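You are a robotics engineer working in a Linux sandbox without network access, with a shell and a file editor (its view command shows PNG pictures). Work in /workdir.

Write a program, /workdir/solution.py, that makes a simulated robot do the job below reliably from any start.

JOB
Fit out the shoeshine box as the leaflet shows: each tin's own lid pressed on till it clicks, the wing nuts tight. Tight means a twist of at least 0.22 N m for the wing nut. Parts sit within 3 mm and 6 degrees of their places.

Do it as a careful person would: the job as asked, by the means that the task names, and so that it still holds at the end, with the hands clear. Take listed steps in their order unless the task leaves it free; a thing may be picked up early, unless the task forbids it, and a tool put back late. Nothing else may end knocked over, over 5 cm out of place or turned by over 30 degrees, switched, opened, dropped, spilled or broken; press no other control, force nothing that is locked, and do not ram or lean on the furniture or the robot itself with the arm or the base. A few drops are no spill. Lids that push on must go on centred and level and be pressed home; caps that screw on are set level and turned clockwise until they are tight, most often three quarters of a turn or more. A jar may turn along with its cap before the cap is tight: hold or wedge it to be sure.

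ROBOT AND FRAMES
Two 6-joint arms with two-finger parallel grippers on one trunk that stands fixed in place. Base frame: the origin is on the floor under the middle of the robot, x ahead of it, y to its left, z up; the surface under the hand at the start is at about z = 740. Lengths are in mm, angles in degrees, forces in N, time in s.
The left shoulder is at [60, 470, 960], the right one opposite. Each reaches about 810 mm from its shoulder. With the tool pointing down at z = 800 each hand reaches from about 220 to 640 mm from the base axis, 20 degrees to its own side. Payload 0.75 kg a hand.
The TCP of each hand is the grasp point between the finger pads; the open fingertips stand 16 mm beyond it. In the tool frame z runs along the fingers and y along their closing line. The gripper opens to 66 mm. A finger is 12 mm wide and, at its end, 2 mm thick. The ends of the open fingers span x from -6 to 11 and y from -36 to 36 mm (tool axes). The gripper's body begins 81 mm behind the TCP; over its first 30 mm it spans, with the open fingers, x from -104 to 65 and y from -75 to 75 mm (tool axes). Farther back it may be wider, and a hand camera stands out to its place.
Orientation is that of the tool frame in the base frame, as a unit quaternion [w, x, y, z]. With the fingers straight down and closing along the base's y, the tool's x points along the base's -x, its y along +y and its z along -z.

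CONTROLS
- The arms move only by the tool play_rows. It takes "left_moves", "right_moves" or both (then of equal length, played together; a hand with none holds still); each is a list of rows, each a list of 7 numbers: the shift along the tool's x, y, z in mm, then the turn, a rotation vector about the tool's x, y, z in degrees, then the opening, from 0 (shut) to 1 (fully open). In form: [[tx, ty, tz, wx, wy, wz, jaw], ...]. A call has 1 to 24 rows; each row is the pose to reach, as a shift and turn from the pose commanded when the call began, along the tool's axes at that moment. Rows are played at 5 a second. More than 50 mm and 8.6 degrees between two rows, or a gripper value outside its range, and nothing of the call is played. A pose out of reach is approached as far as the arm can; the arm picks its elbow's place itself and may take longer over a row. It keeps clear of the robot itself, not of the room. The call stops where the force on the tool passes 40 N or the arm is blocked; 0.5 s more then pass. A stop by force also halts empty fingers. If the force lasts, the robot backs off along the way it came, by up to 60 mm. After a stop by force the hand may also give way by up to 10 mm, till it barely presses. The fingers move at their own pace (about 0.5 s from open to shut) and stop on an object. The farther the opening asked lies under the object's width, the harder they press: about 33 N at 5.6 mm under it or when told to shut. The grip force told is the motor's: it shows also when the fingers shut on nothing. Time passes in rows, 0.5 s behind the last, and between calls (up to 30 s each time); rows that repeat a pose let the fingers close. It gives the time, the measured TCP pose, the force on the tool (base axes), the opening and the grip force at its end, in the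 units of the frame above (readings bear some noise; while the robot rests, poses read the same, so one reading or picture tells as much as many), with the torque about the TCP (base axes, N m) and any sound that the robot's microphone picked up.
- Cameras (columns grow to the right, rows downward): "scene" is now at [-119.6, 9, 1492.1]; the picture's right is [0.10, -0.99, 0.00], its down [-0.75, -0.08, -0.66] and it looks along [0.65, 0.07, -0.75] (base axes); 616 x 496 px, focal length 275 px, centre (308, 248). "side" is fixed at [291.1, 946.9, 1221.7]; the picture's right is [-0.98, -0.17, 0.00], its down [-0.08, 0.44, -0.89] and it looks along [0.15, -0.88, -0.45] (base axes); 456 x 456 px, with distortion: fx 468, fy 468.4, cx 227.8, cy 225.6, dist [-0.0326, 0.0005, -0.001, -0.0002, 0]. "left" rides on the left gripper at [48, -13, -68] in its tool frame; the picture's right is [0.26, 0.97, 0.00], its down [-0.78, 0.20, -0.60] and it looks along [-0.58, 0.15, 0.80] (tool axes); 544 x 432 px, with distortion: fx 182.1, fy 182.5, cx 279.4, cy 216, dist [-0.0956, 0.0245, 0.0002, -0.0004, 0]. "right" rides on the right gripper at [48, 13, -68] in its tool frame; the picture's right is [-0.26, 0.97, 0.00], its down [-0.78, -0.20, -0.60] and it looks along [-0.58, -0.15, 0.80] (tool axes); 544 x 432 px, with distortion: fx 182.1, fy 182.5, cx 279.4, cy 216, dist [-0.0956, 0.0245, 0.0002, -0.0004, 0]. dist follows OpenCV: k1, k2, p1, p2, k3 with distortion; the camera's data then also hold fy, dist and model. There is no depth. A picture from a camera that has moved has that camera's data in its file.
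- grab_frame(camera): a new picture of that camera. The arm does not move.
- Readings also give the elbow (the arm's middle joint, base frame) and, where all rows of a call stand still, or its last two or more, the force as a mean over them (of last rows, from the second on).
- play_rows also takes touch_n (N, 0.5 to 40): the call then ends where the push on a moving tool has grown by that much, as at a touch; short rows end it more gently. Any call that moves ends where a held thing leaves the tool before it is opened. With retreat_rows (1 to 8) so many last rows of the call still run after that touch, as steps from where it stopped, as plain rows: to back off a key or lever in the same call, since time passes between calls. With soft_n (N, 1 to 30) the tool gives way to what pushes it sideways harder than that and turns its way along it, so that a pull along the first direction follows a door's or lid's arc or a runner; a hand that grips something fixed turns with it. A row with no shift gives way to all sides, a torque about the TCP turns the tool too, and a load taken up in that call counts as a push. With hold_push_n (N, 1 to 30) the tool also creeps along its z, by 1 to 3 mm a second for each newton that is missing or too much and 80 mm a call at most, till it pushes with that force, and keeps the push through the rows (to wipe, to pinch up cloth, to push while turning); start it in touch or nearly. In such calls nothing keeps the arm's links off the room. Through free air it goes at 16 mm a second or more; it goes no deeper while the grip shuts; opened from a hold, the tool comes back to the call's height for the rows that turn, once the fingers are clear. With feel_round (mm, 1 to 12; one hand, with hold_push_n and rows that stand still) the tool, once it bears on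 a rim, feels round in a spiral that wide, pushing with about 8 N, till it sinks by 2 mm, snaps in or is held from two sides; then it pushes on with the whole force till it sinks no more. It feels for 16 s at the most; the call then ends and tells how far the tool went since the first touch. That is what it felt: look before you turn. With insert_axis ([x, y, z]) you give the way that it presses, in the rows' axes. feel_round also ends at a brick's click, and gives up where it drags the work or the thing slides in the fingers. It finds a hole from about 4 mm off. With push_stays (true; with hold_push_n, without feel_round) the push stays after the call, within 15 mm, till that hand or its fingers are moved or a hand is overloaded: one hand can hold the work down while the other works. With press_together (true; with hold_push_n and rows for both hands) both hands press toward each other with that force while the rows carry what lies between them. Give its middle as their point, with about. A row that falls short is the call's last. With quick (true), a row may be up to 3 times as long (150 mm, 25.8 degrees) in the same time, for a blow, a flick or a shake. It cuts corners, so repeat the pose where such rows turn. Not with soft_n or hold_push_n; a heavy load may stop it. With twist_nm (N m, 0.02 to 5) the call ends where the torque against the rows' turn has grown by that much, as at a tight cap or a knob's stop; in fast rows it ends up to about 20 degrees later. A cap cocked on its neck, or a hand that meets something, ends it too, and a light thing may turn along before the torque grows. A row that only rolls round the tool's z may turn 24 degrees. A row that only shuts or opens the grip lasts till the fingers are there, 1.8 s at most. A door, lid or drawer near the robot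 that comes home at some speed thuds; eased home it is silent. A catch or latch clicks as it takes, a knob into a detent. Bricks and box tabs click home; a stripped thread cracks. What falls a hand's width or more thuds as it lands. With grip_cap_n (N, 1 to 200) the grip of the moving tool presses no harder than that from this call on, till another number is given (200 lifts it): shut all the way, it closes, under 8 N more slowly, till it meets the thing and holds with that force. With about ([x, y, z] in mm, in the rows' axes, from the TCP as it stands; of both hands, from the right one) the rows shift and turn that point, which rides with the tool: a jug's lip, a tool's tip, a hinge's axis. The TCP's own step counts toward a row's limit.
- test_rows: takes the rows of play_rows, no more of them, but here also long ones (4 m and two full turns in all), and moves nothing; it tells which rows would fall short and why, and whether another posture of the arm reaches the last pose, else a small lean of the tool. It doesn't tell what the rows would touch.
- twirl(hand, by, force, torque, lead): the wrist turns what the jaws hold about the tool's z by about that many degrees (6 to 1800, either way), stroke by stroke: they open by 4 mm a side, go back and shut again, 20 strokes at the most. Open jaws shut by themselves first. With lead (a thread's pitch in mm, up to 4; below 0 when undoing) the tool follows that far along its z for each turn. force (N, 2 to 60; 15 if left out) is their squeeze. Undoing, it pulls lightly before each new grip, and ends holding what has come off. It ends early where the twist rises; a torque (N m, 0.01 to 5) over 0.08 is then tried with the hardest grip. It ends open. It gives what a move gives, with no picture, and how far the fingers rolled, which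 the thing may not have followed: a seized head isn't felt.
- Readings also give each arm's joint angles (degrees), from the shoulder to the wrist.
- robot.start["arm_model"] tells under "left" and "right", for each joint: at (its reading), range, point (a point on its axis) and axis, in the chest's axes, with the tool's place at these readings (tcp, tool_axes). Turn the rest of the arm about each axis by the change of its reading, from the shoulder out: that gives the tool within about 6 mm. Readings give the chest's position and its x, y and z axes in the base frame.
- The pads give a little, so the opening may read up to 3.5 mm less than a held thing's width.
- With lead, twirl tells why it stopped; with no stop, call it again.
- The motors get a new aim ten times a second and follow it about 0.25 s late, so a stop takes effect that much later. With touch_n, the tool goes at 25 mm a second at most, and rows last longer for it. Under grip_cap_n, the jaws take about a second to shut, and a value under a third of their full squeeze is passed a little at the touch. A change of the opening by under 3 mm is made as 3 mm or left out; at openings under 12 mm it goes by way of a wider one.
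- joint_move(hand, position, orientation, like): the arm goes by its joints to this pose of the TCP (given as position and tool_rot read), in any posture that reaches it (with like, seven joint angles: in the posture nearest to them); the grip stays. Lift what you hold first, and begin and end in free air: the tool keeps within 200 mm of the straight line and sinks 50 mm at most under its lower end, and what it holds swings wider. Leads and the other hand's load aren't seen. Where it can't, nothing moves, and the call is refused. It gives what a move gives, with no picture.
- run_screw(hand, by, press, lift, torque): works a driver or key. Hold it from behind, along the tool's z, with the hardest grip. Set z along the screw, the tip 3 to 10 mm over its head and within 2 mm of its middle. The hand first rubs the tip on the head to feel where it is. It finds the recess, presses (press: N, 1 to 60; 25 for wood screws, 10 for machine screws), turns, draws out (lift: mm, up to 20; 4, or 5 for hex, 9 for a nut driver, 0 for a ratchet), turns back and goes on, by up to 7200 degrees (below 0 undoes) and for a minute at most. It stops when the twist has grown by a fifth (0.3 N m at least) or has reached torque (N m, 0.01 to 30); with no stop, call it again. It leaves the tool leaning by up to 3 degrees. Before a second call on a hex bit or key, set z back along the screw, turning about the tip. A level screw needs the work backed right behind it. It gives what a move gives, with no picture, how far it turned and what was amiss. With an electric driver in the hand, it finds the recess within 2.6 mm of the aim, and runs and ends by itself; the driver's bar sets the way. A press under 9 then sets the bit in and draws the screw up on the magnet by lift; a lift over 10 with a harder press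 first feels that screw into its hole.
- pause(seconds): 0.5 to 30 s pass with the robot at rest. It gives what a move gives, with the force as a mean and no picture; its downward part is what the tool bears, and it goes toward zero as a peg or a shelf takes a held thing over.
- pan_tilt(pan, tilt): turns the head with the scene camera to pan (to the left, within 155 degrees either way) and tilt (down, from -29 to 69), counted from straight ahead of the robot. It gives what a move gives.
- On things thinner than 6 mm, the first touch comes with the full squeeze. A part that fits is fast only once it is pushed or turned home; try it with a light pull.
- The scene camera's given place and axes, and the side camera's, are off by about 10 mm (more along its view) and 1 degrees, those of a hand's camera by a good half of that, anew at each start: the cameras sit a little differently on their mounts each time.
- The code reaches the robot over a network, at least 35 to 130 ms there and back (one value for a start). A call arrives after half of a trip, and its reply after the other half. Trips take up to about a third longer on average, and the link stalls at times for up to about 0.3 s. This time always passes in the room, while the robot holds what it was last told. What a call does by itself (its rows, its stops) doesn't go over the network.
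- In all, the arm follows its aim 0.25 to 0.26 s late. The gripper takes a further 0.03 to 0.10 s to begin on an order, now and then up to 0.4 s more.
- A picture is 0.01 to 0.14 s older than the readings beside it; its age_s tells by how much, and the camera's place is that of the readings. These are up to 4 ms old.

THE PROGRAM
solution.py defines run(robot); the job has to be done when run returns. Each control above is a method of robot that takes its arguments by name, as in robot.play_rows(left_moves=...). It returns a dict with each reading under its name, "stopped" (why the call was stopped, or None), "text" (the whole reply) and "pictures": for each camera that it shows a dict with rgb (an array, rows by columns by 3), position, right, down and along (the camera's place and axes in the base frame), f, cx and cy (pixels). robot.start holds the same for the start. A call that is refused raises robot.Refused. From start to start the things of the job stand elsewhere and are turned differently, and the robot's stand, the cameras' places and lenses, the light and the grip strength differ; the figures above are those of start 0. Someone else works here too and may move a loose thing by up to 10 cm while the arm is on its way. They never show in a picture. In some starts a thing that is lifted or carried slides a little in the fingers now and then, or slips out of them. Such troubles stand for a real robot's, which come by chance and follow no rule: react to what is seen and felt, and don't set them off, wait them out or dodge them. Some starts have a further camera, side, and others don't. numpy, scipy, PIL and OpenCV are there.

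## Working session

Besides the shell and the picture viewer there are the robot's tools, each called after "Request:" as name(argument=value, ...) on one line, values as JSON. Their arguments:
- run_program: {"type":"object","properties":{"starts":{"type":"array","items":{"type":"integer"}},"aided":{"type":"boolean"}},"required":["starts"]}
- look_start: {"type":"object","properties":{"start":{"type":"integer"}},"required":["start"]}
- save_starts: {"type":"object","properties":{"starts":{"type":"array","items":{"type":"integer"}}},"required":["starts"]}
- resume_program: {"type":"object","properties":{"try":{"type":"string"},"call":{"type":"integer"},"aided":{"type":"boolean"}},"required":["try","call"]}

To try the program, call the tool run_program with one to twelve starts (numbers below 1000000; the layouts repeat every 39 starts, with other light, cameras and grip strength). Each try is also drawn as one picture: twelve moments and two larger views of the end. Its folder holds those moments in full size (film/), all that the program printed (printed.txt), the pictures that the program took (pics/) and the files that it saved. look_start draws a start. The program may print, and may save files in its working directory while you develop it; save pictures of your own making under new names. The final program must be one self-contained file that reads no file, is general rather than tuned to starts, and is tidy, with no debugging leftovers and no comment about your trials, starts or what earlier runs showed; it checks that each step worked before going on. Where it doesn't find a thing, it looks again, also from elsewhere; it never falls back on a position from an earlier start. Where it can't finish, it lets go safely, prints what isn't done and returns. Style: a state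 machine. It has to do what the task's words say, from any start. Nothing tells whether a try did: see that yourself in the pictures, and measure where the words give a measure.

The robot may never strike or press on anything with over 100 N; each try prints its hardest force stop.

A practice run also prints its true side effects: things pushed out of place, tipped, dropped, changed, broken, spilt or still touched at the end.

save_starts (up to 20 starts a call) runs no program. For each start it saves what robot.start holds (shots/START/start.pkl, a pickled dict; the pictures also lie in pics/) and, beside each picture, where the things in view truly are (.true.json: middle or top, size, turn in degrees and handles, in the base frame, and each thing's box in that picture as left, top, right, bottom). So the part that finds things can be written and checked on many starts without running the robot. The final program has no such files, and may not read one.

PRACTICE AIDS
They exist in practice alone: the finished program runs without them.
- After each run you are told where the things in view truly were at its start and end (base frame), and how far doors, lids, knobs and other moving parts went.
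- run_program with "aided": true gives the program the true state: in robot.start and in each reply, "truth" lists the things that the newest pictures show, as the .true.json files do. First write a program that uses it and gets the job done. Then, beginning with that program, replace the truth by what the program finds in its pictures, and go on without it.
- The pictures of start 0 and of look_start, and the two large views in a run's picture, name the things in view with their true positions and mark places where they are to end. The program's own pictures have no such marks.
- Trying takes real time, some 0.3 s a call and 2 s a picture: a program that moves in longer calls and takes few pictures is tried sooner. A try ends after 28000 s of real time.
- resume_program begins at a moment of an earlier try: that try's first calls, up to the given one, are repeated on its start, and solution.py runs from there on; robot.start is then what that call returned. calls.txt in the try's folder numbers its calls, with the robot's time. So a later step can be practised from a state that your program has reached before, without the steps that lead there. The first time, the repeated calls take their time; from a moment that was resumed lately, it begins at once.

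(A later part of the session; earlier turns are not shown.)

```bash
cd /workdir && cp -r src src_bak12 && cat src/a_geo.py src/b_vision.py src/c_filter.py
```

```text
import collections
import contextlib
import enum
import functools
import itertools
import math

import cv2
import numpy as np
from scipy.optimize import linear_sum_assignment
from scipy.spatial import ConvexHull
from scipy.spatial.transform import Rotation

# ---------------------------------------------------------------- rigid motions

EX, EY, EZ = np.eye(3)
DOWN = np.diag([-1.0, 1.0, -1.0])


def vec(*values):
    return np.array(values, float)


def norm(v):
    return float(np.linalg.norm(v))


def unit(v):
    return np.asarray(v, float) / max(norm(v), 1e-12)


def wrap(angle, period=360.0):
    return (angle + period / 2) % period - period / 2


def rx(angle):
    c, s = math.cos(math.radians(angle)), math.sin(math.radians(angle))
    return np.array([[1, 0, 0], [0, c, -s], [0, s, c]])


def ry(angle):
    c, s = math.cos(math.radians(angle)), math.sin(math.radians(angle))
    return np.array([[c, 0, s], [0, 1, 0], [-s, 0, c]])


def rz(angle):
    c, s = math.cos(math.radians(angle)), math.sin(math.radians(angle))
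    return np.array([[c, -s, 0], [s, c, 0], [0, 0, 1]])


def turn(rotvec):
    """The matrix of a rotation vector given in degrees."""
    return cv2.Rodrigues(np.radians(np.asarray(rotvec, float)))[0]


def rotvec(R):
    """The rotation vector of a matrix, in degrees."""
    return Rotation.from_matrix(R[:3, :3]).as_rotvec(degrees=True)


def pose(p=(0, 0, 0), R=None):
    T = np.eye(4)
    T[:3, 3] = p
    if R is not None:
        T[:3, :3] = R
    return T


def flat(x, y, z, yaw=0.0):
    return pose((x, y, z), rz(yaw))


def inv(T):
    return pose(-T[:3, :3].T @ T[:3, 3], T[:3, :3].T)


def at(T, points):
    return np.asarray(points, float) @ T[:3, :3].T + T[:3, 3]


def shifted(T, by):
    return pose(T[:3, 3] + by, T[:3, :3])


def raised(T, height):
    return shifted(T, EZ * height)


def yaw_of(T):
    return math.degrees(math.atan2(T[1, 0], T[0, 0]))


def tilt_of(T):
    return math.degrees(math.acos(min(1.0, max(-1.0, T[2, 2]))))


def step(d):
    """The small motion (shift in mm, turn in degrees) as a pose."""
    return pose(d[:3], turn(d[3:]))


def unstep(T):
    return np.r_[T[:3, 3], rotvec(T)]


def blend(A, B, share):
    return A @ step(unstep(inv(A) @ B) * share)


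def skew(v):
    return np.array([[0, -v[2], v[1]], [v[2], 0, -v[0]], [-v[1], v[0], 0]])


# ---------------------------------------------------------------- arm kinematics

SIDE = {"left": -1.0, "right": 1.0}
SHOULDER = {"left": vec(60, 470, 960), "right": vec(60, -470, 960)}
UPPER_ARM, ELBOW_BEND, FOREARM, HAND = 305.85, 11.23, 300.0, 199.7
FLANGE = np.array([[0.0, 0, 1], [0, 1, 0], [-1, 0, 0]])
JOINT_LOW = vec(-172, -100, 31, -120, 8, -172)
JOINT_HIGH = vec(172, 68, 165, 120, 122, 172)


def arm_chain(hand, q):
    """Tool pose, joint points and joint axes at the six joint angles q."""
    s = SIDE[hand]
    base = rz(s * q[0])
    elbow = SHOULDER[hand] + base @ ry(q[1] + ELBOW_BEND) @ EZ * UPPER_ARM
    fore = base @ ry(q[1] + q[2] - 90)
    wrist = elbow + fore[:, 0] * FOREARM
    rolled = fore @ rx(s * q[3])
    bent = rolled @ ry(q[4])
    tool = pose(wrist + bent[:, 0] * HAND, bent @ rx(s * q[5]) @ FLANGE)
    points = np.array([SHOULDER[hand], SHOULDER[hand], elbow, wrist, wrist, wrist])
    axes = np.array([s * EZ, base[:, 1], base[:, 1], s * fore[:, 0], rolled[:, 1], s * bent[:, 0]])
    return tool, points, axes


def forward(hand, q):
    return arm_chain(hand, q)[0]


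def jacobian(hand, q):
    """Shift (mm) and turn (degrees) of the tool, in base axes, for a degree of each joint."""
    tool, points, axes = arm_chain(hand, q)
    return np.vstack([np.cross(axes, tool[:3, 3] - points).T * math.pi / 180, axes.T])


def joints_for(hand, T):
    """Joint angles (elbow up, wrist bent down) for a tool pose; None beyond the arm's length."""
    s = SIDE[hand]
    w = T[:3, 3] - T[:3, 2] * HAND - SHOULDER[hand]
    length = norm(w)
    if not 60 < length < UPPER_ARM + FOREARM:
        return None
    heading = math.degrees(math.atan2(w[1], w[0]))
    bend = math.degrees(math.acos((length ** 2 - UPPER_ARM ** 2 - FOREARM ** 2) / (2 * UPPER_ARM * FOREARM)))
    lift = math.degrees(math.acos((length ** 2 + UPPER_ARM ** 2 - FOREARM ** 2) / (2 * UPPER_ARM * length)))
    q1 = math.degrees(math.atan2(math.hypot(w[0], w[1]), w[2])) - lift - ELBOW_BEND
    q2 = bend + ELBOW_BEND
    M = (rz(heading) @ ry(q1 + q2 - 90)).T @ T[:3, :3] @ FLANGE.T
    q4 = math.degrees(math.acos(min(1.0, max(-1.0, M[0, 0]))))
    q3 = math.degrees(math.atan2(M[1, 0], -M[2, 0]))
    q5 = math.degrees(math.atan2(M[0, 1], M[0, 2]))
    return vec(s * heading, q1, q2, s * q3, q4, s * q5)
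# ---------------------------------------------------------------- pictures and edge models


class View:
    """One picture with its lens and the camera's place as it was read."""

    def __init__(self, picture):
        self.rgb = np.asarray(picture["rgb"], np.float32)
        self.height, self.width = self.rgb.shape[:2]
        self.focal = vec(picture["f"], picture.get("fy", picture["f"]))
        self.centre = vec(picture["cx"], picture["cy"]) + PIXEL_ORIGIN
        self.dist = np.asarray(picture.get("dist", np.zeros(5)), float)
        axes = np.column_stack([picture["right"], picture["down"], picture["along"]])
        self.read = pose(picture["position"], Rotation.from_matrix(axes).as_matrix())
        self.tone = cv2.GaussianBlur(self.rgb / 255, (0, 0), 0.6)

    def project(self, points):
        """Pixels of points given in the camera's frame."""
        points = np.asarray(points, float)
        depth = np.maximum(points[..., 2], 1e-3)
        x, y = np.clip(points[..., 0] / depth, -4, 4), np.clip(points[..., 1] / depth, -4, 4)
        k1, k2, p1, p2, k3 = self.dist
        r2 = x * x + y * y
        radial = 1 + r2 * (k1 + r2 * (k2 + r2 * k3))
        u = x * radial + 2 * p1 * x * y + p2 * (r2 + 2 * x * x)
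        v = y * radial + p1 * (r2 + 2 * y * y) + 2 * p2 * x * y
        return np.stack([u, v], -1) * self.focal + self.centre

    def rays(self, pixels):
        """Directions, in the camera's frame, that pixels look along."""
        pixels = np.asarray(pixels, float)
        xy = (pixels - self.centre) / self.focal
        for _ in range(25):
            ray = np.concatenate([xy, np.ones_like(xy[..., :1])], -1)
            xy = xy + 0.6 * (pixels - self.project(ray)) / self.focal
        return np.concatenate([xy, np.ones_like(xy[..., :1])], -1)

    def inside(self, pixels, margin=2.0):
        u, v = pixels[..., 0], pixels[..., 1]
        return (u > margin) & (v > margin) & (u < self.width - 1 - margin) & (v < self.height - 1 - margin)

    @staticmethod
    def sample(image, pixels):
        pixels = np.asarray(pixels, np.float32)
        grid = pixels.reshape(-1, pixels.shape[-2], 2)
        out = cv2.remap(image, grid[..., 0], grid[..., 1], cv2.INTER_LINEAR, borderMode=cv2.BORDER_REPLICATE)
        return out.reshape(pixels.shape[:-1] + image.shape[2:])


PIXEL_ORIGIN = -0.5


def circle(radius, z, centre=(0, 0), count=16):
    a = np.arange(count) * 2 * math.pi / count
    return np.column_stack([centre[0] + radius * np.cos(a), centre[1] + radius * np.sin(a), np.full(count, z)])


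def corners(xs, ys, zs):
    return np.array([[x, y, z] for x in xs for y in ys for z in zs], float)


def hull_planes(points):
    planes = ConvexHull(points).equations
    return planes[np.unique(np.round(planes, 3) + 0.0, axis=0, return_index=True)[1]]


def hull_probes(points, spacing):
    """Points along the edges of a convex solid."""
    hull = ConvexHull(points)
    edges = np.unique(np.sort(hull.simplices[:, [0, 1, 1, 2, 2, 0]].reshape(-1, 2), axis=1), axis=0)
    return np.vstack([np.linspace(points[a], points[b], 2 + int(norm(points[a] - points[b]) / spacing))
                      for a, b in edges])


class Shape:
    """A rigid thing: short pieces of its edges, and convex solids that hide what lies behind."""

    def __init__(self):
        self.rows, self.cones, self.solids, self.wells = [], [], [], []

    def line(self, a, b, weight=1.0, spacing=7.0):
        a, b = np.asarray(a, float), np.asarray(b, float)
        count = max(1, round(norm(b - a) / spacing))
        for k in range(count):
            self.rows.append(np.r_[a + (b - a) * (k + 0.5) / count, (b - a) * 0.4 / count, weight, 0])

    def outline(self, points, weight=1.0, spacing=7.0):
        for a, b in zip(points, np.roll(points, -1, axis=0)):
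            self.line(a, b, weight, spacing)

    def ring(self, radius, z, centre=(0, 0), weight=1.0, drawn=False):
        """A round edge, or a thin line if it is drawn."""
        count = int(np.clip(round(radius * 1.3), 12, 36))
        for p in circle(radius, z, centre, count):
            tangent = vec(centre[1] - p[1], p[0] - centre[0], 0) * 0.7 * math.pi / count
            self.rows.append(np.r_[p, tangent, weight, drawn])

    def well(self, radius, top, bottom, centre=(0, 0), weight=1.0):
        """A round hole: its rim, and the edge of its floor as far as the rim shows it."""
        self.ring(radius, top, centre, weight)
        first = len(self.rows)
        self.ring(radius, bottom, centre, weight)
        self.wells.append((first, len(self.rows), vec(*centre), radius, top))

    def solid(self, points):
        self.solids.append(np.asarray(points, float))

    def cone(self, r0, z0, r1, z1, centre=(0, 0), weight=1.0):
        self.solid(np.vstack([circle(r0, z0, centre), circle(r1, z1, centre)]))
        if weight:
            self.cones.append((vec(*centre), r0, z0, r1, z1, weight))

    def block(self, xs, ys, zs, top=1.0, sides=1.0, foot=1.0, spacing=7.0):
        self.solid(corners(xs, ys, zs))
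        rim = [(xs[0], ys[0]), (xs[1], ys[0]), (xs[1], ys[1]), (xs[0], ys[1])]
        for z, weight in ((zs[1], top), (zs[0], foot)):
            if weight:
                self.outline([(x, y, z) for x, y in rim], weight, spacing)
        for x, y in rim if sides else []:
            self.line((x, y, zs[0]), (x, y, zs[1]), sides, spacing)

    def done(self, spacing=8.0):
        self.rows = np.array(self.rows).reshape(-1, 8)
        planes = [hull_planes(s) for s in self.solids]
        self.starts = np.cumsum([0] + [len(p) for p in planes[:-1]])
        self.planes = np.vstack(planes)
        self.points = np.vstack(self.solids)
        self.probes = np.vstack([hull_probes(s, spacing) for s in self.solids])
        self.probes = self.probes[np.unique(np.rint(self.probes * 2.5 / spacing), axis=0, return_index=True)[1]]
        self.low, self.high = self.points.min(0), self.points.max(0)
        self.middle, self.radius = (self.low + self.high) / 2, norm(self.high - self.low) / 2
        return self

    def distance(self, points, enough):
        """The least distance of points (in the shape's frame) from its solids, up to enough."""
        points = points[((points > self.low - enough) & (points < self.high + enough)).all(1)]
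        if not len(points):
            return enough
        over = np.maximum.reduceat(points @ self.planes[:, :3].T + self.planes[:, 3], self.starts, 1)
        return min(enough, float(over.min()))

    def hides(self, eye, points, grow=-0.25):
        """Which points lie behind or in this shape, seen from eye (both in its frame)."""
        near = (self.planes[:, :3] @ eye + self.planes[:, 3] - grow).astype(np.float32)
        far = (points @ self.planes[:, :3].T + self.planes[:, 3] - grow).astype(np.float32)
        cross = near / np.where(np.abs(near - far) < 1e-6, 1e-6, near - far)
        enter = np.where(near > 0, np.where(far > 0, 2, cross), 0)
        leave = np.where((near <= 0) & (far > 0), cross, 1)
        return (np.maximum.reduceat(enter, self.starts, 1) < np.minimum.reduceat(leave, self.starts, 1)).any(1)

    def depths(self, eye, rays, grow):
        """How far each ray from eye runs till it meets this shape, in its own lengths."""
        slope = (rays @ self.planes[:, :3].T).astype(np.float32)
        cross = (grow - self.planes[:, :3] @ eye - self.planes[:, 3]).astype(np.float32) / (slope + 1e-9)
        enter = np.maximum.reduceat(np.where(slope < 0, cross, 0), self.starts, 1)
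        leave = np.minimum.reduceat(np.where(slope < 0, np.inf, cross), self.starts, 1)
        return np.where(enter < leave, enter, np.inf).min(1)

    def pieces(self, eye):
        """Edge pieces (middle, half length, weight, drawn) seen from eye, and whether the shape itself shows them."""
        rows = [self.rows]
        for centre, r0, z0, r1, z1, weight in self.cones:
            off = eye[:2] - centre
            at_eye = r0 + (r1 - r0) * (eye[2] - z0) / (z1 - z0)
            spread = math.acos(np.clip(at_eye / max(norm(off), 1e-6), -1, 1))
            count = max(1, round(abs(z1 - z0) / 5))
            share = (np.arange(count)[:, None] + 0.5) / count
            for side in (-1, 1):
                a = math.atan2(off[1], off[0]) + side * spread
                low, high = (np.r_[centre + r * vec(math.cos(a), math.sin(a)), z] for r, z in ((r0, z0), (r1, z1)))
                shown = weight * (abs(at_eye) < 0.9 * norm(off))
                rest = np.tile(np.r_[(high - low) * 0.4 / count, shown, 0], (count, 1))
                rows.append(np.hstack([low + (high - low) * share, rest]))
        rows = np.vstack(rows)
        points, shown = rows[:, :3].copy(), rows[:, 6] > 0
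        for first, last, centre, radius, top in self.wells:
            p = points[first:last]
            p += (eye - p) * ((top - p[:, 2:]) / (eye[2] - p[:, 2:]))
            shown[first:last] &= np.linalg.norm(p[:, :2] - centre, axis=1) < radius - 1.0
        return rows, shown & ~self.hides(eye, points)


def gap_between(a, A, b, B, enough):
    """The clearance between shape a at pose A and shape b at pose B, up to enough."""
    if norm(at(A, a.middle) - at(B, b.middle)) > a.radius + b.radius + enough:
        return enough
    T = inv(B) @ A
    return min(b.distance(at(T, a.probes), enough), a.distance(at(inv(T), b.probes), enough))


def seen_pieces(view, shape, T, screens=()):
    """The pieces of a shape at pose T (camera's frame) that no screen (shape, pose, margin) hides."""
    rows, shown = shape.pieces(inv(T)[:3, 3])
    points = at(T, rows[:, :3])
    shown &= (points[:, 2] > 12) & view.inside(view.project(points), 3)
    for screen, place, margin in screens:
        index = np.flatnonzero(shown)
        if len(index):
            back = inv(place)
            shown[index] = ~screen.hides(back[:3, 3], at(back, points[index]), margin)
    return rows[shown], np.flatnonzero(shown)


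class Edges:
    """The picture's edges found across the pieces of a shape, and how the pieces move with its pose."""

    def __init__(self, view, rows, T, reach):
        middle, half = at(T, rows[:, :3]), rows[:, 3:6] @ T[:3, :3].T
        self.pixels = view.project(middle)
        along = (view.project(middle + half) - view.project(middle - half)) / 2
        length = np.maximum(np.linalg.norm(along, axis=1), 1e-6)
        self.normals = along[:, ::-1] * vec(1, -1) / length[:, None]
        self.weights = rows[:, 6] * np.clip(length / 2 - rows[:, 7] / 2, 0, 1)
        self.slopes = np.column_stack([((view.project(middle + 0.01 * axis) - self.pixels) * self.normals).sum(1) / 0.01
                                       for axis in T[:3, :3].T])
        self.jacobian = np.hstack([self.slopes, np.cross(rows[:, :3], self.slopes) * math.pi / 180])
        offsets = np.arange(-reach - 1.5, reach + 1.6, 0.5)
        spots = self.pixels[:, None] + along[:, None] * np.linspace(-1, 1, 4)[:, None]
        profile = view.sample(view.tone, spots[:, :, None] + self.normals[:, None, None] * offsets[:, None]).mean(1)
        strength = np.linalg.norm(profile[:, 2:] - profile[:, :-2], axis=2)
        drawn = np.flatnonzero(rows[:, 7])
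        wide = np.pad(profile[drawn], ((0, 0), (2, 2), (0, 0)), "edge")
        strength[drawn] = np.sqrt(np.maximum(((wide[:, 3:-3] - wide[:, :-6]) * (wide[:, 3:-3] - wide[:, 6:])).sum(2), 0))
        before, here, after = strength[:, :-2], strength[:, 1:-1], strength[:, 2:]
        peak = np.where((here > before) & (here >= after), here, 0)
        best = np.argsort(-peak, axis=1)[:, :int(np.clip(reach, 3, 9))]
        fine = 0.25 * (after - before) / np.maximum(2 * here - before - after, 1e-6)
        self.offsets = np.take_along_axis(offsets[2:-2] + fine, best, 1)
        self.contrast = np.take_along_axis(peak / (profile[:, 2:-2].mean(2) + 0.1), best, 1)
        self.strength = self.contrast ** 2 / (self.contrast ** 2 + FAINT_EDGE ** 2)

    def support(self, moves, blur):
        """How well the pieces lie on edges after each of these small motions."""
        grid = np.arange(-60, 60.01, 0.5)
        table = (self.strength[:, :, None] * np.exp(-0.5 * ((grid - self.offsets[:, :, None]) / blur) ** 2)).max(1)
        index = np.clip(np.rint(moves @ self.jacobian.T * 2).astype(np.int32) + 120, 0, 240)
        return table.astype(np.float32)[np.arange(len(table)), index] @ self.weights

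    def nearest(self, move, blur):
        """For each piece the offset of the edge it belongs to, and the trust in that."""
        like = self.strength * np.exp(-0.5 * ((self.offsets - (self.jacobian @ move)[:, None]) / blur) ** 2)
        total = like.sum(1) + 1e-9
        return (like * self.offsets).sum(1) / total, np.minimum(like.max(1) * 1.0, 1.0)


FAINT_EDGE = 0.035
EDGE_NOISE = 0.7
RANDOM = np.random.default_rng(0)


class Fit:
    """A shape's pose in a camera's frame, what the picture tells about it, and the share of edges found."""

    def __init__(self, T, information, gradient, score, amount):
        self.T, self.information, self.gradient, self.score, self.amount = T, information, gradient, score, amount


def search_moves(edges, spread, start, reach):
    """Draw motions from the prior and narrow down on the few that lay the pieces on edges best."""
    root = np.linalg.cholesky(spread)
    values, axes = np.linalg.eigh((edges.jacobian @ root).T @ (edges.jacobian @ root) / len(edges.weights))
    visible = np.sqrt(np.maximum(values, 1e-9))
    draws = RANDOM.normal(size=(4000, 6)) * np.minimum(1.2, visible)
    blur = max(1.0, reach / 6)
    while True:
        merit = edges.support(start + draws @ (root @ axes).T, blur) / edges.weights.sum()
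        merit = merit - 0.004 * (draws ** 2).sum(1)
        kept = draws[np.argsort(-merit)[:60]]
        if blur <= 0.9:
            break
        jitter = np.minimum(0.5 * blur / visible, 0.4 * np.minimum(1, visible))
        draws = np.vstack([kept, np.repeat(kept, 25, 0) + RANDOM.normal(size=(1500, 6)) * jitter])
        blur *= 0.7
    return start + root @ axes @ kept[0]


def settle_shape(view, shape, T, T0, prior, screens):
    """Draw a shape from T onto the nearest edges."""
    for blurs in ((2.0, 1.5, 1.2), (1.2, 1.0, 0.8), (0.8, 0.7, 0.7)):
        rows = seen_pieces(view, shape, T, screens)[0]
        if len(rows) < 6:
            return None
        edges, move, off = Edges(view, rows, T, 5), np.zeros(6), unstep(inv(T0) @ T)
        for blur in blurs:
            offset, trust = edges.nearest(move, blur)
            weighted = edges.jacobian * (trust * edges.weights / EDGE_NOISE ** 2)[:, None]
            information, gradient = weighted.T @ edges.jacobian, weighted.T @ offset
            move = np.linalg.solve(information + prior, gradient - prior @ off)
        T = T @ step(move)
    amount = float(edges.weights.sum()) + 1e-6
    return Fit(T, information, gradient - information @ move, float(trust @ edges.weights) / amount, amount)


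def fit_shape(view, shape, T0, spread, screens=(), good=0.7):
    """Lay a shape on the picture's edges, from the pose T0 with the covariance spread (shape's frame)."""
    T, prior, best = T0, np.linalg.inv(spread), None
    for _ in range(3):
        rows = seen_pieces(view, shape, T, screens)[0]
        if len(rows) < 6:
            break
        rows = rows[np.sort(RANDOM.permutation(len(rows))[:300])]
        slopes = Edges(view, rows, T, 1).jacobian
        typical = np.percentile(np.sqrt(((slopes @ spread) * slopes).sum(1)), 80)
        if typical > 1.0:
            reach = min(45, math.ceil(3 * typical) + 2)
            T = T @ step(search_moves(Edges(view, rows, T, reach), spread, -unstep(inv(T0) @ T), reach))
        fit = settle_shape(view, shape, T, T0, prior, screens)
        if fit and (best is None or fit.score > best.score):
            best = fit
        if not fit or best.score > good or typical < 4.0:
            break
        T = fit.T
    return best


# ---------------------------------------------------------------- estimation


def adjoint(T):
    """Carries a small motion from the frame T to the frame that T is given in."""
    A = np.zeros((6, 6))
    A[:3, :3] = A[3:, 3:] = T[:3, :3]
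    A[:3, 3:] = skew(T[:3, 3]) @ T[:3, :3] * math.pi / 180
    return A


def variances(*deviations):
    return np.diag(np.square(np.hstack(deviations).astype(float)))


class Frame:
    """A pose with its slope: how it moves, in its own axes, with the filter's state."""

    def __init__(self, T, slope):
        self.T, self.slope = T, slope

    def then(self, local, part=None):
        slope = adjoint(inv(local)) @ self.slope
        if part is not None:
            slope[:, part] += np.eye(6)
        return Frame(self.T @ local, slope)

    def seen_from(self, other):
        T = inv(other.T) @ self.T
        return Frame(T, self.slope - adjoint(inv(T)) @ other.slope)


class Filter:
    """One Kalman filter for the errors of the arms and cameras and for the poses of all things."""

    SIZE = 210

    def __init__(self):
        self.cov = np.zeros((self.SIZE, self.SIZE))
        self.owners, self.used = [], 0

    def enrol(self, owner, *deviations):
        spread = variances(*deviations)
        part = slice(self.used, self.used + len(spread))
        self.used = part.stop
        self.owners.append((owner, part))
        self.cov[part, part] = spread
        return part

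    def origin(self):
        return Frame(np.eye(4), np.zeros((6, self.SIZE)))

    def spread(self, frame):
        return frame.slope @ self.cov @ frame.slope.T + 1e-6 * np.eye(6)

    def loosen(self, part, *deviations):
        self.cov[part, part] += variances(*deviations)

    def fade(self, part, share):
        """Keep only this share of what is known about some states."""
        self.cov[part, :] *= share
        self.cov[:, part] *= share

    @contextlib.contextmanager
    def trial(self):
        """Take back, at the end, whatever was learnt meanwhile."""
        cov, states = self.cov.copy(), [dict(vars(owner)) for owner, _ in self.owners]
        try:
            yield
        finally:
            self.cov = cov
            for (owner, _), state in zip(self.owners, states):
                vars(owner).update(state)

    def observe(self, predict, fit, floor):
        """Take in a fit of the pose that predict() gives; floor is the least uncertainty of any fit."""
        soften = np.linalg.inv(np.eye(6) + fit.information @ floor)
        information, moved = soften @ fit.information, np.zeros(self.SIZE)
        for _ in range(3):
            frame = predict()
            pull = soften @ fit.gradient + information @ (unstep(inv(frame.T) @ fit.T) + frame.slope @ moved)
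            cross = self.cov @ frame.slope.T
            gain = cross @ np.linalg.inv(np.eye(6) + information @ frame.slope @ cross)
            change = gain @ pull - moved
            for owner, part in self.owners:
                owner.correct(change[part])
            moved += change
            if np.abs(change).max() < 0.3:
                break
        self.cov -= gain @ information @ cross.T
        self.cov = (self.cov + self.cov.T) / 2
```

```bash
cd /workdir && cat src/d_shapes.py src/d_skins.py
```

```text
# ---------------------------------------------------------------- the things and the gripper (mm)

TABLE_Z, TABLE_HALF = 740.0, vec(360, 625)
DECK_Z, POCKET_Z, WALL_Z, GABLE_Z, STUD_Z = 12.0, 5.0, 43.7, 121.7, 149.6
STUD_X, ROW_Y, POCKET_X, CROSS_X, DAUBER_X = 148.0, 39.0, 95.0, 47.0, 21.0
PEG_LENGTH, BAR_HEIGHT = 12.0, 16.0
DIVIDERS = ("long", "short")
ROUND_KINDS = ("tin", "lid", "bottle", "dauber")


def box_shape():
    """Origin under its middle, x along it, the tins' row and the label toward -y."""
    s = Shape()
    x_out, x_in, y_out, y_in, y_top, y_foot = 153.0, 143.15, 85.8, 76.1, 25.7, 75.8
    s.outline([(-x_out, -y_out, 0), (x_out, -y_out, 0), (x_out, y_out, 0), (-x_out, y_out, 0)])
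    s.outline([(-x_in, -y_in, DECK_Z), (x_in, -y_in, DECK_Z), (x_in, y_in, DECK_Z), (-x_in, y_in, DECK_Z)])
    s.solid(corners((-x_in, x_in), (-y_in, y_in), (0, POCKET_Z - 0.5)))
    for a in (-1, 1):
        s.solid(corners((-x_out, x_out), (a * y_out, a * y_in), (0, WALL_Z)))
        s.line((-x_out, a * y_out, WALL_Z), (x_out, a * y_out, WALL_Z))
        s.line((-x_in, a * y_in, WALL_Z), (x_in, a * y_in, WALL_Z))
        faces = (a * x_out, a * x_in)
        s.solid(np.vstack([corners(faces, (-y_foot, y_foot), (0, WALL_Z)), corners(faces, (-y_top, y_top), [GABLE_Z])]))
        s.outline(corners(faces, (-y_top, y_top), [GABLE_Z])[[0, 1, 3, 2]])
        s.cone(2.9, GABLE_Z, 2.9, STUD_Z, (a * STUD_X, 0))
        s.ring(2.9, STUD_Z, (a * STUD_X, 0))
        s.well(19.9, DECK_Z, POCKET_Z, (a * POCKET_X, ROW_Y))
        s.well(6.0, DECK_Z, POCKET_Z, (a * DAUBER_X, ROW_Y))
        for b in (-1, 1):
            s.line((a * x_out, b * y_out, 0), (a * x_out, b * y_out, WALL_Z))
            s.line((a * x_in, b * y_in, DECK_Z), (a * x_in, b * y_in, WALL_Z))
            s.line((a * x_out, b * y_out, WALL_Z), (a * x_out, b * y_foot, WALL_Z))
            s.block((a * x_in, a * (x_in - 9)), (b * 2.5, b * 8.5), (DECK_Z, WALL_Z), foot=0)
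            for x in faces:
                s.line((x, b * y_foot, WALL_Z), (x, b * y_top, GABLE_Z))
            for c in (-1, 1):
                s.block(a * CROSS_X + c * vec(2.5, 8.5), (b * y_in, b * (y_in - 6)), (DECK_Z, WALL_Z), foot=0)
    for x in (-POCKET_X, 0, POCKET_X):
        s.well(28.3, DECK_Z, POCKET_Z, (x, -ROW_Y))
    return s.done()


def divider_shape(half, notches, notches_up):
    s = Shape()
    whole, notched = (0, 36) if notches_up else (36, 0)
    cuts = [-half] + [x + side for x in notches for side in (-2.5, 2.5)] + [half]
    s.solid(corners((-half, half), (-2, 2), (whole, 18)))
    for xs in zip(cuts[::2], cuts[1::2]):
        s.solid(corners(xs, (-2, 2), (18, notched)))
    for y in (-2.05, 2.05):
        s.line((-half, y, whole), (half, y, whole))
        for a, b in zip(cuts[::2], cuts[1::2]):
            s.line((a + 2, y, notched), (b - 2, y, notched))
        for x in (-half, half):
            s.line((x, y, 0), (x, y, 36))
        for x in cuts[1:-1]:
            s.line((x, y, 18), (x, y, 18 + (notched - 18) * 0.85), spacing=5)
        for x in notches:
            s.line((x - 2.5, y, 18), (x + 2.5, y, 18))
    for x in (-half, half):
        s.line((x, -2, 36), (x, 2, 36), 2)
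    return s.done()


def tin_shape():
    s = Shape()
    s.cone(27.65, 0, 27.65, 13.6)
    s.cone(26.8, 13.6, 26.8, 21.2)
    for radius, z, weight in ((27.2, 0, 1), (27.65, 13.6, 0.5), (26.8, 21.2, 0.8)):
        s.ring(radius, z, weight=weight)
    s.well(26.0, 22, 19, weight=0.8)
    return s.done()


def lid_shape():
    s = Shape()
    s.cone(28.7, 0, 28.7, 9.2)
    s.cone(28.7, 9.2, 27.6, 10.2, weight=0)
    for radius, z, weight in ((29.1, 0, 1), (28.7, 9.2, 0.5), (27.6, 10.2, 0.5)):
        s.ring(radius, z, weight=weight)
    s.ring(24.8, 10.4, weight=2, drawn=True)
    return s.done()


def bottle_shape():
    s = Shape()
    s.cone(19.3, 0, 19.3, 56)
    s.cone(19.3, 56, 13, 64.7, weight=0)
    s.cone(13.55, 64.7, 13.55, 85)
    s.cone(13.55, 85, 12.1, 88, weight=0)
    for z in (0, 10.3, 15.2, 45.7, 50.6):
        s.ring(19.3 if z else 19, z, weight=0.4)
    s.ring(13.55, 64.7)
    s.ring(12.1, 88)
    return s.done()


def dauber_shape():
    s = Shape()
    s.cone(5.3, 0, 5.7, 57.8)
    s.cone(10.6, 57.8, 10.6, 68)
    s.cone(10.55, 68, 12.35, 84)
    for radius, z, weight in ((5.4, 0, 1), (10.6, 57.8, 0.5), (10.55, 68, 1), (12.35, 84, 1)):
        s.ring(radius, z, weight=weight)
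    return s.done()


def nut_shape():
    s = Shape()
    s.cone(8.8, 0, 7.15, 11)
    s.ring(8.8, 0)
    s.ring(7.15, 11)
    s.ring(3.2, 11, weight=2)
    wing = [(8.4, 0.6), (14.2, 6.0), (18.0, 15.0), (15.1, 19.4), (9.6, 19.0), (6.5, 11.0)]
    for a in (-1, 1):
        s.solid([(a * x, y, z) for x, z in wing for y in (-1.56, 1.56)])
        for y in (-1.56, 1.56):
            for (x0, z0), (x1, z1) in zip(wing, wing[1:]):
                s.line((a * x0, y, z0), (a * x1, y, z1), spacing=3)
    return s.done(5)


def plank_shape(half_length, half_width, height, holes):
    s = Shape()
    s.block((-half_length, half_length), (-half_width, half_width), (0, height))
    for x, radius in holes:
        s.ring(radius, height, (x, 0), 2)
    return s.done()


def rounded(half_length, half_width, radius, z):
    rim = circle(radius, z, count=16) @ rz(11.25).T
    return rim + np.sign(rim) * vec(half_length - radius, half_width - radius, 0)


def pad_shape():
    """Origin at the height of its pegs' ends."""
    s = Shape()
    s.solid(np.vstack([rounded(75, 28, 13, PEG_LENGTH), rounded(75, 28, 13, 21)]))
    s.solid(np.vstack([rounded(74, 27.3, 12, 21), rounded(74, 27.3, 12, 24.5)]))
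    s.outline(rounded(75, 28, 13, PEG_LENGTH))
    s.outline(rounded(74, 27.3, 12, 24.5))
    for x in (-45, 45):
        s.cone(3.5, 0, 3.5, PEG_LENGTH, (x, 0))
    return s.done()


def rack_shape():
    s = Shape()
    s.block((-75, 75), (-61.7, 61.7), (0, 6), sides=0)
    for xs in ((-60, -40), (40, 60)):
        for ys in ((-61.7, -45), (-39, -3), (3, 39), (45, 61.7)):
            s.block(xs, ys, (6, 18), foot=0.5)
    return s.done()


def table_shape():
    """The edges of its top, and the room beside and behind it, which the arms keep out of."""
    s = Shape()
    top = corners((-TABLE_HALF[0], TABLE_HALF[0]), (-TABLE_HALF[1], TABLE_HALF[1]), [0])
    s.outline(top[[0, 1, 3, 2]], spacing=30)
    s.line(top[0] - 30 * EZ, top[1] - 30 * EZ, spacing=30)
    s.solid(np.vstack([top - 25 * EZ, top - 30 * EZ]))
    for side in (-1, 1):
        s.solid(corners((-600, 500), side * (TABLE_HALF[1] + vec(70, 200)), (0, 700)))
    s.solid(corners((TABLE_HALF[0], 500), (-700, 700), (0, 700)))
    return s.done(400)


def leaflet_shape():
    """Origin under the middle of its lower edge; it leans back along x."""
    s = Shape()
    sheet = at(pose((0, 0, 4), ry(30)), corners((0, 3), (-210, 210), (0, 297)))
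    s.solid(sheet)
    s.outline(sheet[[0, 1, 3, 2]], spacing=20)
    return s.done(20)


def finger_edges(opening):
    """The fingers' edges and screw holes in the tool frame, to find the hand camera's place on its mount."""
    s = Shape()
    for side in (-1, 1):
        def on(x, z, out=0.0):
            return vec(x, side * (opening / 2 + 0.1 * (16 - z) + out), z)
        for a, b in ((on(-2.5, 16.1), on(7.4, 16.1)), (on(-2.5, 16.1), on(-26.2, -49.6)),
                     (on(1.26, -1.45), on(-18.25, -55.5)), (on(1.26, -1.45), on(9.5, -43.1)),
                     (on(-18.25, -55.5), on(10.4, -55.6)), (on(7.4, 16.1, 2.0), on(16.8, -31.6, 18.5))):
            s.line(a, b, spacing=4)
        s.line(on(7.4, 16.1), on(18.4, -39.3), 0.5, 4)
        for x in (-12.8, -0.8, 11.2):
            for c, d, _ in circle(1.0, 0, count=8):
                s.rows.append(np.r_[on(x + c, -61.9) + EZ * d, -0.4 * d, 0, 0.4 * c, 1, 0])
        s.solid([on(-2.3, 16.1, 0.1), on(7.2, 16.1, 0.1), on(7.2, 16.1, 0.5), on(18.1, -39.3, 0.1),
                 on(16.3, -31.6, 17.5), on(15.4, -39.3, 0.1)])
        for profile, inner in ((((18.4, -39.6), (26.4, -47.6), (26.4, -54.6), (20.4, -59.6), (16.4, -51.6)), 0.2),
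                               (((19.4, -57.6), (19.4, -81.6), (-16.6, -81.6), (-16.6, -57.6)), 1.5)):
            s.solid([on(x, z, out) for x, z in profile for out in (inner, 21)])
    return s.done()


@functools.lru_cache(maxsize=None)
def fingers_shape(opening):
    s = Shape()
    for side in (-1, 1):
        def level(xs, inner, outer, *zs):
            return corners(xs, side * (opening / 2 + vec(inner, outer)), zs)
        waist = level((-21.3, 17.8), 5.2, 24.8, -36)
        s.solid(np.vstack([level((-2.5, 7.4), 0, 2, 16), waist]))
        s.solid(np.vstack([waist, level((-26.5, 26.5), 6, 25.5, -48, -56), level((-19, 21), 7, 25, -80)]))
    return s.done(6)


def hand_shape():
    """The gripper without its fingers: rail, cameras and wrist."""
    s = Shape()
    s.solid(corners((-35, 27), (-75, 75), (-108, -79)))
    s.solid(corners((-104, -30), (-25, 25), (-130, -81)))
    s.solid(corners((33, 64), (-25, 25), (-88, -59)))
    s.solid(np.vstack([circle(48, -100, count=8), circle(48, -235, count=8)]))
    return s.done(14)


def trunk_shape():
    s = Shape()
    s.solid(corners((-200, 176), (-602, 602), (700, 833)))
    return s.done(60)


def link_shape(length, radius):
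    s = Shape()
    s.solid(np.vstack([circle(radius, -radius, count=8), circle(radius, length + radius / 2, count=8)]))
    return s.done(25)


HAND_SHAPE, FOREARM_SHAPE, UPPER_ARM_SHAPE = hand_shape(), link_shape(FOREARM, 40), link_shape(UPPER_ARM, 50)
DECK_SHAPE = plank_shape(143, 76, DECK_Z - 0.5, [])
TRUNK_SHAPE = trunk_shape()
SHAPES = {
    "table": table_shape(),
    "leaflet": leaflet_shape(),
    "box": box_shape(),
    "long": divider_shape(141, (-CROSS_X, CROSS_X), True),
    "short": divider_shape(75, (0,), False),
    "tin": tin_shape(),
    "lid": lid_shape(),
    "bottle": bottle_shape(),
    "dauber": dauber_shape(),
    "bar": plank_shape(166, 27, BAR_HEIGHT, ((-STUD_X, 3.5), (-45, 4), (45, 4), (STUD_X, 3.5))),
    "nut": nut_shape(),
    "pad": pad_shape(),
    "rack": rack_shape(),
    "rest": plank_shape(140.5, 36.4, 20, ()),
}


# ---------------------------------------------------------------- finding things by their colours

# Each paint beside the table's: log lightness, red over green, green over blue; then the spread of each.
PAINTS = {
    "table": (0.0, 0.0, 0.0, 0.16, 0.022, 0.026),
    "wear": (0.03, 0.12, 0.11, 0.13, 0.08, 0.08),
    "teak": (-0.43, 0.38, 0.34, 0.28, 0.055, 0.1),
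    "cedar": (-0.02, 0.34, 0.31, 0.13, 0.04, 0.06),
    "pine": (0.08, 0.19, 0.29, 0.27, 0.05, 0.08),
    "ply": (-0.15, 0.22, 0.29, 0.24, 0.035, 0.055),
    "black": (-0.85, 0.04, 0.03, 0.22, 0.03, 0.035),
    "lacquer": (-0.6, 0.04, 0.02, 0.22, 0.025, 0.03),
    "brown": (-0.58, 0.3, 0.17, 0.18, 0.08, 0.08),
    "tan": (-0.23, 0.36, 0.26, 0.2, 0.1, 0.11),
    "cream": (0.38, 0.045, 0.24, 0.13, 0.035, 0.055),
    "ivory": (0.4, 0.04, 0.11, 0.14, 0.028, 0.055),
    "white": (0.36, 0.04, 0.03, 0.15, 0.025, 0.04),
    "steel": (-0.3, 0.07, 0.09, 0.25, 0.05, 0.08),
    "blue": (-0.22, -0.33, -0.46, 0.22, 0.14, 0.12),
    "red": (-0.42, 1.0, 0.07, 0.25, 0.24, 0.05),
    "beech": (-0.29, 0.18, 0.22, 0.22, 0.045, 0.07),
    "bristle": (-0.48, 0.145, 0.1, 0.17, 0.04, 0.04),
    "brass": (-0.45, 0.15, 0.42, 0.4, 0.06, 0.2),
}
ANY_COLOUR = 10.0
PLAIN_PAINTS = {"box": "teak", "bar": "cedar", "rack": "ply", "rest": "pine", "long": "pine", "short": "pine",
                "nut": "brass", "leaflet": "white"}
BACKDROPS = {DECK_SHAPE: "teak", **{SHAPES[kind]: paint for kind, paint in PLAIN_PAINTS.items()}}

# How things lie (tilt, spin) when they have fallen over on level ground.
UPRIGHT = (0, 0)
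RESTS = {"long": [(90, 90)], "short": [(90, 90)], "tin": [(180, 0), (90, 0)], "lid": [(180, 0)], "bottle": [(90, 0)],
         "dauber": [(85.5, 0), (180, 0)], "bar": [(90, 90)], "nut": [(98.5, 73.6), (98.5, 106.4)], "pad": [(180, 0), (90, 90)]}


def likeness(colours, paint):
    """How densely the colours of a paint (or of one paint for each spot) lie at these colours."""
    mean, spread = np.split(np.asarray(paint, np.float32), 2, axis=-1)
    return 1 / (1 + (((colours - mean) / spread) ** 2).sum(-1) / 6) ** 4 / spread.prod(-1)


def bareness(colours):
    return likeness(colours, PAINTS["table"]) + 0.12 * likeness(colours, PAINTS["wear"])


def resting(kind, tilt, spin):
    """The pose on the ground of a thing that is spun about its own axis and then tipped over."""
    R, shape = ry(tilt) @ rz(spin), SHAPES[kind]
    return pose(-np.r_[(R @ shape.middle)[:2], (shape.points @ R[2]).min()], R) if tilt else np.eye(4)


class Skin:
    """Painted spots on a thing as it rests, and spots round it where the table should show."""

    def __init__(self, kind, rest, bands, top=(), count=80, halo=7.0):
        """bands gives the paints up to each height, top those of the top face out to each radius."""
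        self.rest = resting(kind, *rest)
        shape, random = SHAPES[kind], np.random.default_rng(1)
        hulls = [ConvexHull(solid) for solid in shape.solids]
        faces = np.vstack([hull.points[hull.simplices] for hull in hulls])
        normals = np.vstack([hull.equations[:, :3] for hull in hulls])
        areas = np.linalg.norm(np.cross(faces[:, 1] - faces[:, 0], faces[:, 2] - faces[:, 0]), axis=1)
        areas *= np.maximum(0, 1 + 1.5 * normals @ self.rest[2, :3])
        drawn = random.choice(len(faces), 3 * count, p=areas / areas.sum())
        points, normals = np.einsum("nk,nkd->nd", random.dirichlet([1.3] * 3, len(drawn)), faces[drawn]), normals[drawn]
        paints = [next(paint for radius, paint in top if norm(p[:2]) < radius) if top and n[2] > 0.9
                  else next(paint for height, paint in bands if p[2] < height) for p, n in zip(points, normals)]
        kept = [k for k, p in enumerate(points + 0.5 * normals) if paints[k] and shape.distance(p[None], 1) > 0.2][:count]
        self.paints = np.array([PAINTS[paints[k]] for k in kept], np.float32)
        self.points, self.normals = at(self.rest, points[kept]), normals[kept] @ self.rest[:3, :3].T

        body = at(self.rest, shape.points)
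        hull = ConvexHull(body[:, :2])
        sides = body[hull.simplices, :2]
        lengths = np.linalg.norm(sides[:, 0] - sides[:, 1], axis=1)
        drawn = random.choice(len(sides), 48, p=lengths / lengths.sum())
        outward, behind = hull.equations[drawn, :2], np.arange(len(drawn)) % 2
        rim = np.einsum("nk,nkd->nd", random.dirichlet([1, 1], len(drawn)), sides[drawn]) + halo * outward
        self.halo = np.column_stack([rim, behind * body[:, 2].max()])
        self.halo_normals = np.column_stack([outward * (1 - 2 * behind[:, None]), 0 * behind])
        self.extent = float(np.linalg.norm(body[:, :2], axis=1).max())
        self.width = 2 * float(-hull.equations[:, 2].max())
        self.glossy = kind in ("tin", "lid")
        self.turns = 40 if kind == "leaflet" else 360 if rest[0] % 180 else 180 * (kind not in ROUND_KINDS)


class Sight:
    """A view made ready for a search: its colours beside the table's, and how far it sees past known things."""

    def __init__(self, view, screens):
        self.view, self.eye = view, view.frame().T
        self.rays = view.rays(np.stack(np.meshgrid(np.arange(0, view.width, 3), np.arange(0, view.height, 3)), -1))
        self.depth = np.full(self.rays.shape[:2], np.inf, np.float32)
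        self.backdrop = np.full(self.depth.shape + (6,), 9.0, np.float32)
        for screen in screens:
            self.cover(*screen)
        sinking = self.rays @ self.eye[2, :3]
        reach = (self.eye[2, 3] - TABLE_Z) / np.maximum(-sinking, 1e-3)
        spots = at(self.eye, self.rays * reach[..., None])
        bare = (reach < self.depth) & (abs(spots[..., 0] - 510) < 190) & (abs(spots[..., 1]) < 570)
        self.usable = bare.sum() > 100
        self.colours = np.log(view.tone + 0.04) @ np.array([[1 / 3, 1, 0], [1 / 3, -1, 1], [1 / 3, 0, -1]], np.float32)
        samples = self.colours[::3, ::3][bare | ~self.usable]
        table = np.diag(np.percentile(samples, (55, 25, 25), axis=0))
        for _ in range(6):
            table = np.average(samples, 0, likeness(samples - table, PAINTS["table"]))
        self.colours -= table.astype(np.float32)
        self.burnt = np.where(view.tone[..., 1] > 0.95, 5 * ANY_COLOUR, 0)
        backdrop = cv2.resize(self.backdrop, (view.width, view.height), interpolation=cv2.INTER_NEAREST)
        self.bare = np.minimum(bareness(self.colours) + likeness(self.colours, backdrop), np.where(self.burnt, ANY_COLOUR, np.inf))

    def cover(self, shape, T, margin):
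        """Put in a known shape at the pose T (camera's frame)."""
        middle, back = at(T, shape.middle), inv(T)
        across = np.linalg.norm(np.cross(self.rays, middle), axis=2) / np.linalg.norm(self.rays, axis=2)
        near = across < shape.radius + 3 * margin
        if near.any():
            found = np.full(self.depth.shape, np.inf)
            found[near] = shape.depths(back[:3, 3], self.rays[near] @ back[:3, :3].T, margin + 1.5)
            self.backdrop[found < self.depth] = PAINTS.get(BACKDROPS.get(shape), 9.0)
            self.depth = np.minimum(self.depth, found)

    def locate(self, points):
        """The pixels (rows, columns) of points in the camera's frame, and which of them can be seen."""
        pixels = self.view.project(points)
        seen = (points[..., 2] > 12) & self.view.inside(pixels)
        u, v = np.moveaxis(np.where(seen[..., None], pixels + 0.5, 0).astype(np.int32), -1, 0)
        return (v, u), seen & (points[..., 2] < self.depth[(v + 1) // 3, (u + 1) // 3])

    def agreement(self, skin, places, count=None):
        """For each place (x, y, z, yaw): the votes for a skin there, and the share of it that can be seen."""
        back, angles = inv(self.eye), np.radians(places[:, 3:])
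        cos, sin = np.cos(angles), np.sin(angles)

        def turned(v):
            return np.stack([cos * v[:, 0] - sin * v[:, 1], sin * v[:, 0] + cos * v[:, 1], 0 * cos + v[:, 2]], -1)

        toward = self.eye[:3, 3] - places[:, :3]
        toward /= np.linalg.norm(toward, axis=1, keepdims=True)
        facing = np.maximum(np.einsum("hnd,hd->hn", turned(skin.normals[:count]), toward), 0)
        facing /= facing.sum(1, keepdims=True) + 1e-6
        index, seen = self.locate(at(back, places[:, None, :3] + turned(skin.points[:count])))
        paints, bare = skin.paints[:count], self.bare[index]
        like = likeness(self.colours[index], paints) + self.burnt[index] * (paints[:, 0] > 0.3)
        votes = ((like - bare - 0.5 * ANY_COLOUR) / (like + bare + ANY_COLOUR) * facing * seen).sum(1)
        share = (facing * seen).sum(1)
        if skin.glossy:
            votes = np.maximum(votes, 0.25 * votes)
        if count is None and skin.turns != 40:
            facing = np.einsum("hnd,hd->hn", turned(skin.halo_normals), toward) > -0.05
            index, seen = self.locate(at(back, places[:, None, :3] + turned(skin.halo)))
            covered = ANY_COLOUR / (self.bare[index] + ANY_COLOUR)
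            votes -= 0.8 * share * (covered * facing * seen).sum(1) / ((facing * seen).sum(1) + 3)
        return votes, share


def poll(sights, skin, places, count=None):
    """The mean vote of several sights for each place; it fades where little of the skin is seen."""
    votes, shares = np.zeros(len(places)), np.full(len(places), 0.4)
    for sight in sights:
        points = at(inv(sight.eye), places[:, :3])
        near = (points[:, 2] > 0) & sight.view.inside(sight.view.project(points), -150)
        vote, share = sight.agreement(skin, places[near], count)
        votes[near] += vote
        shares[near] += share
    return votes / shares


def leading(places, votes, count):
    """The places with the most votes, but only a part of them from any one patch of the table."""
    places = places[np.argsort(-votes)]
    patches = places[:, :2] // 70 @ (1, 100)
    order = np.argsort(patches, kind="stable")
    rank = np.empty(len(places))
    rank[order] = np.arange(len(places)) - np.searchsorted(patches[order], patches[order])
    return places[rank < count / 15][:count]


def seek(sights, skin, allowed, heights=(TABLE_Z,), count=5):
    """The best few poses for a skin, with their votes, wherever allowed(points) lets it be."""
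    pitch = float(np.clip(skin.width / 4, 4.5, 20))
    swing = min(30.0, 1.5 * math.degrees(pitch / skin.extent))
    spots = corners(np.arange(200, 900, pitch), np.arange(-700, 700, pitch), heights)
    spots = spots[allowed(spots)]
    yaws = np.arange(-skin.turns / 2, skin.turns / 2 + 1e-3, swing)
    places = np.column_stack([np.repeat(spots, len(yaws), 0), np.tile(yaws, len(spots))]).astype(np.float32)
    for used, kept in ((4, 8000), (16, 900), (None, 300)):
        if len(places):
            parts = np.array_split(places, 1 + len(places) // 20000)
            places = leading(places, np.hstack([poll(sights, skin, part, used) for part in parts]), kept)
    found = []
    while len(places) and len(found) < count:
        close = np.linalg.norm(places[:, :2] - places[0, :2], axis=1) < 4 * pitch
        close &= abs(wrap(places[:, 3] - places[0, 3], max(skin.turns, 180))) < 3 * swing
        group, places = places[close][:6], places[~close]
        for scale in (0.5, 0.25, 0.12):
            jitter = RANDOM.normal(size=(60, 4)) * vec(pitch, pitch, 10 * (len(heights) > 1), min(swing, skin.turns)) * scale
            group = np.vstack([group, np.resize(group, jitter.shape) + jitter])
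            votes = poll(sights, skin, group)
            group = group[np.argsort(-votes)[:6]]
        found.append((float(votes.max()), flat(*group[0]) @ skin.rest))
    return [entry for entry in found if entry[0] > max(vote for vote, _ in found) - 0.3]


DISC_PAINTS = {"black": ("black", "black", "lacquer"), "brown": ("brown", "brown", "tan"), "neutral": ("steel", "cream", "ivory")}


@functools.lru_cache(maxsize=None)
def skin_of(kind, colour=None, rest=UPRIGHT):
    if kind == "tin":
        band, polish, _ = DISC_PAINTS[colour]
        return Skin(kind, rest, ((13, band), (99, "steel")), ((99, polish),))
    if kind == "lid":
        lacquer = DISC_PAINTS[colour][2]
        return Skin(kind, rest, ((99, lacquer if rest[0] > 45 else None),), ((0 if colour == "neutral" else 14, None), (99, lacquer)))
    if kind == "bottle":
        body = "white" if colour == "blue" else "brown"
        return Skin(kind, rest, ((12, body), (45, None), (65, body), (99, colour)))
    if kind == "dauber":
        return Skin(kind, rest, ((68.3, "beech"), (99, "bristle")))
    if kind == "pad":
        return Skin(kind, rest, ((21, "teak"), (99, "black")))
    return Skin(kind, rest, ((999, PLAIN_PAINTS[kind]),), count=160 if kind in ("box", "leaflet") else 80)
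```

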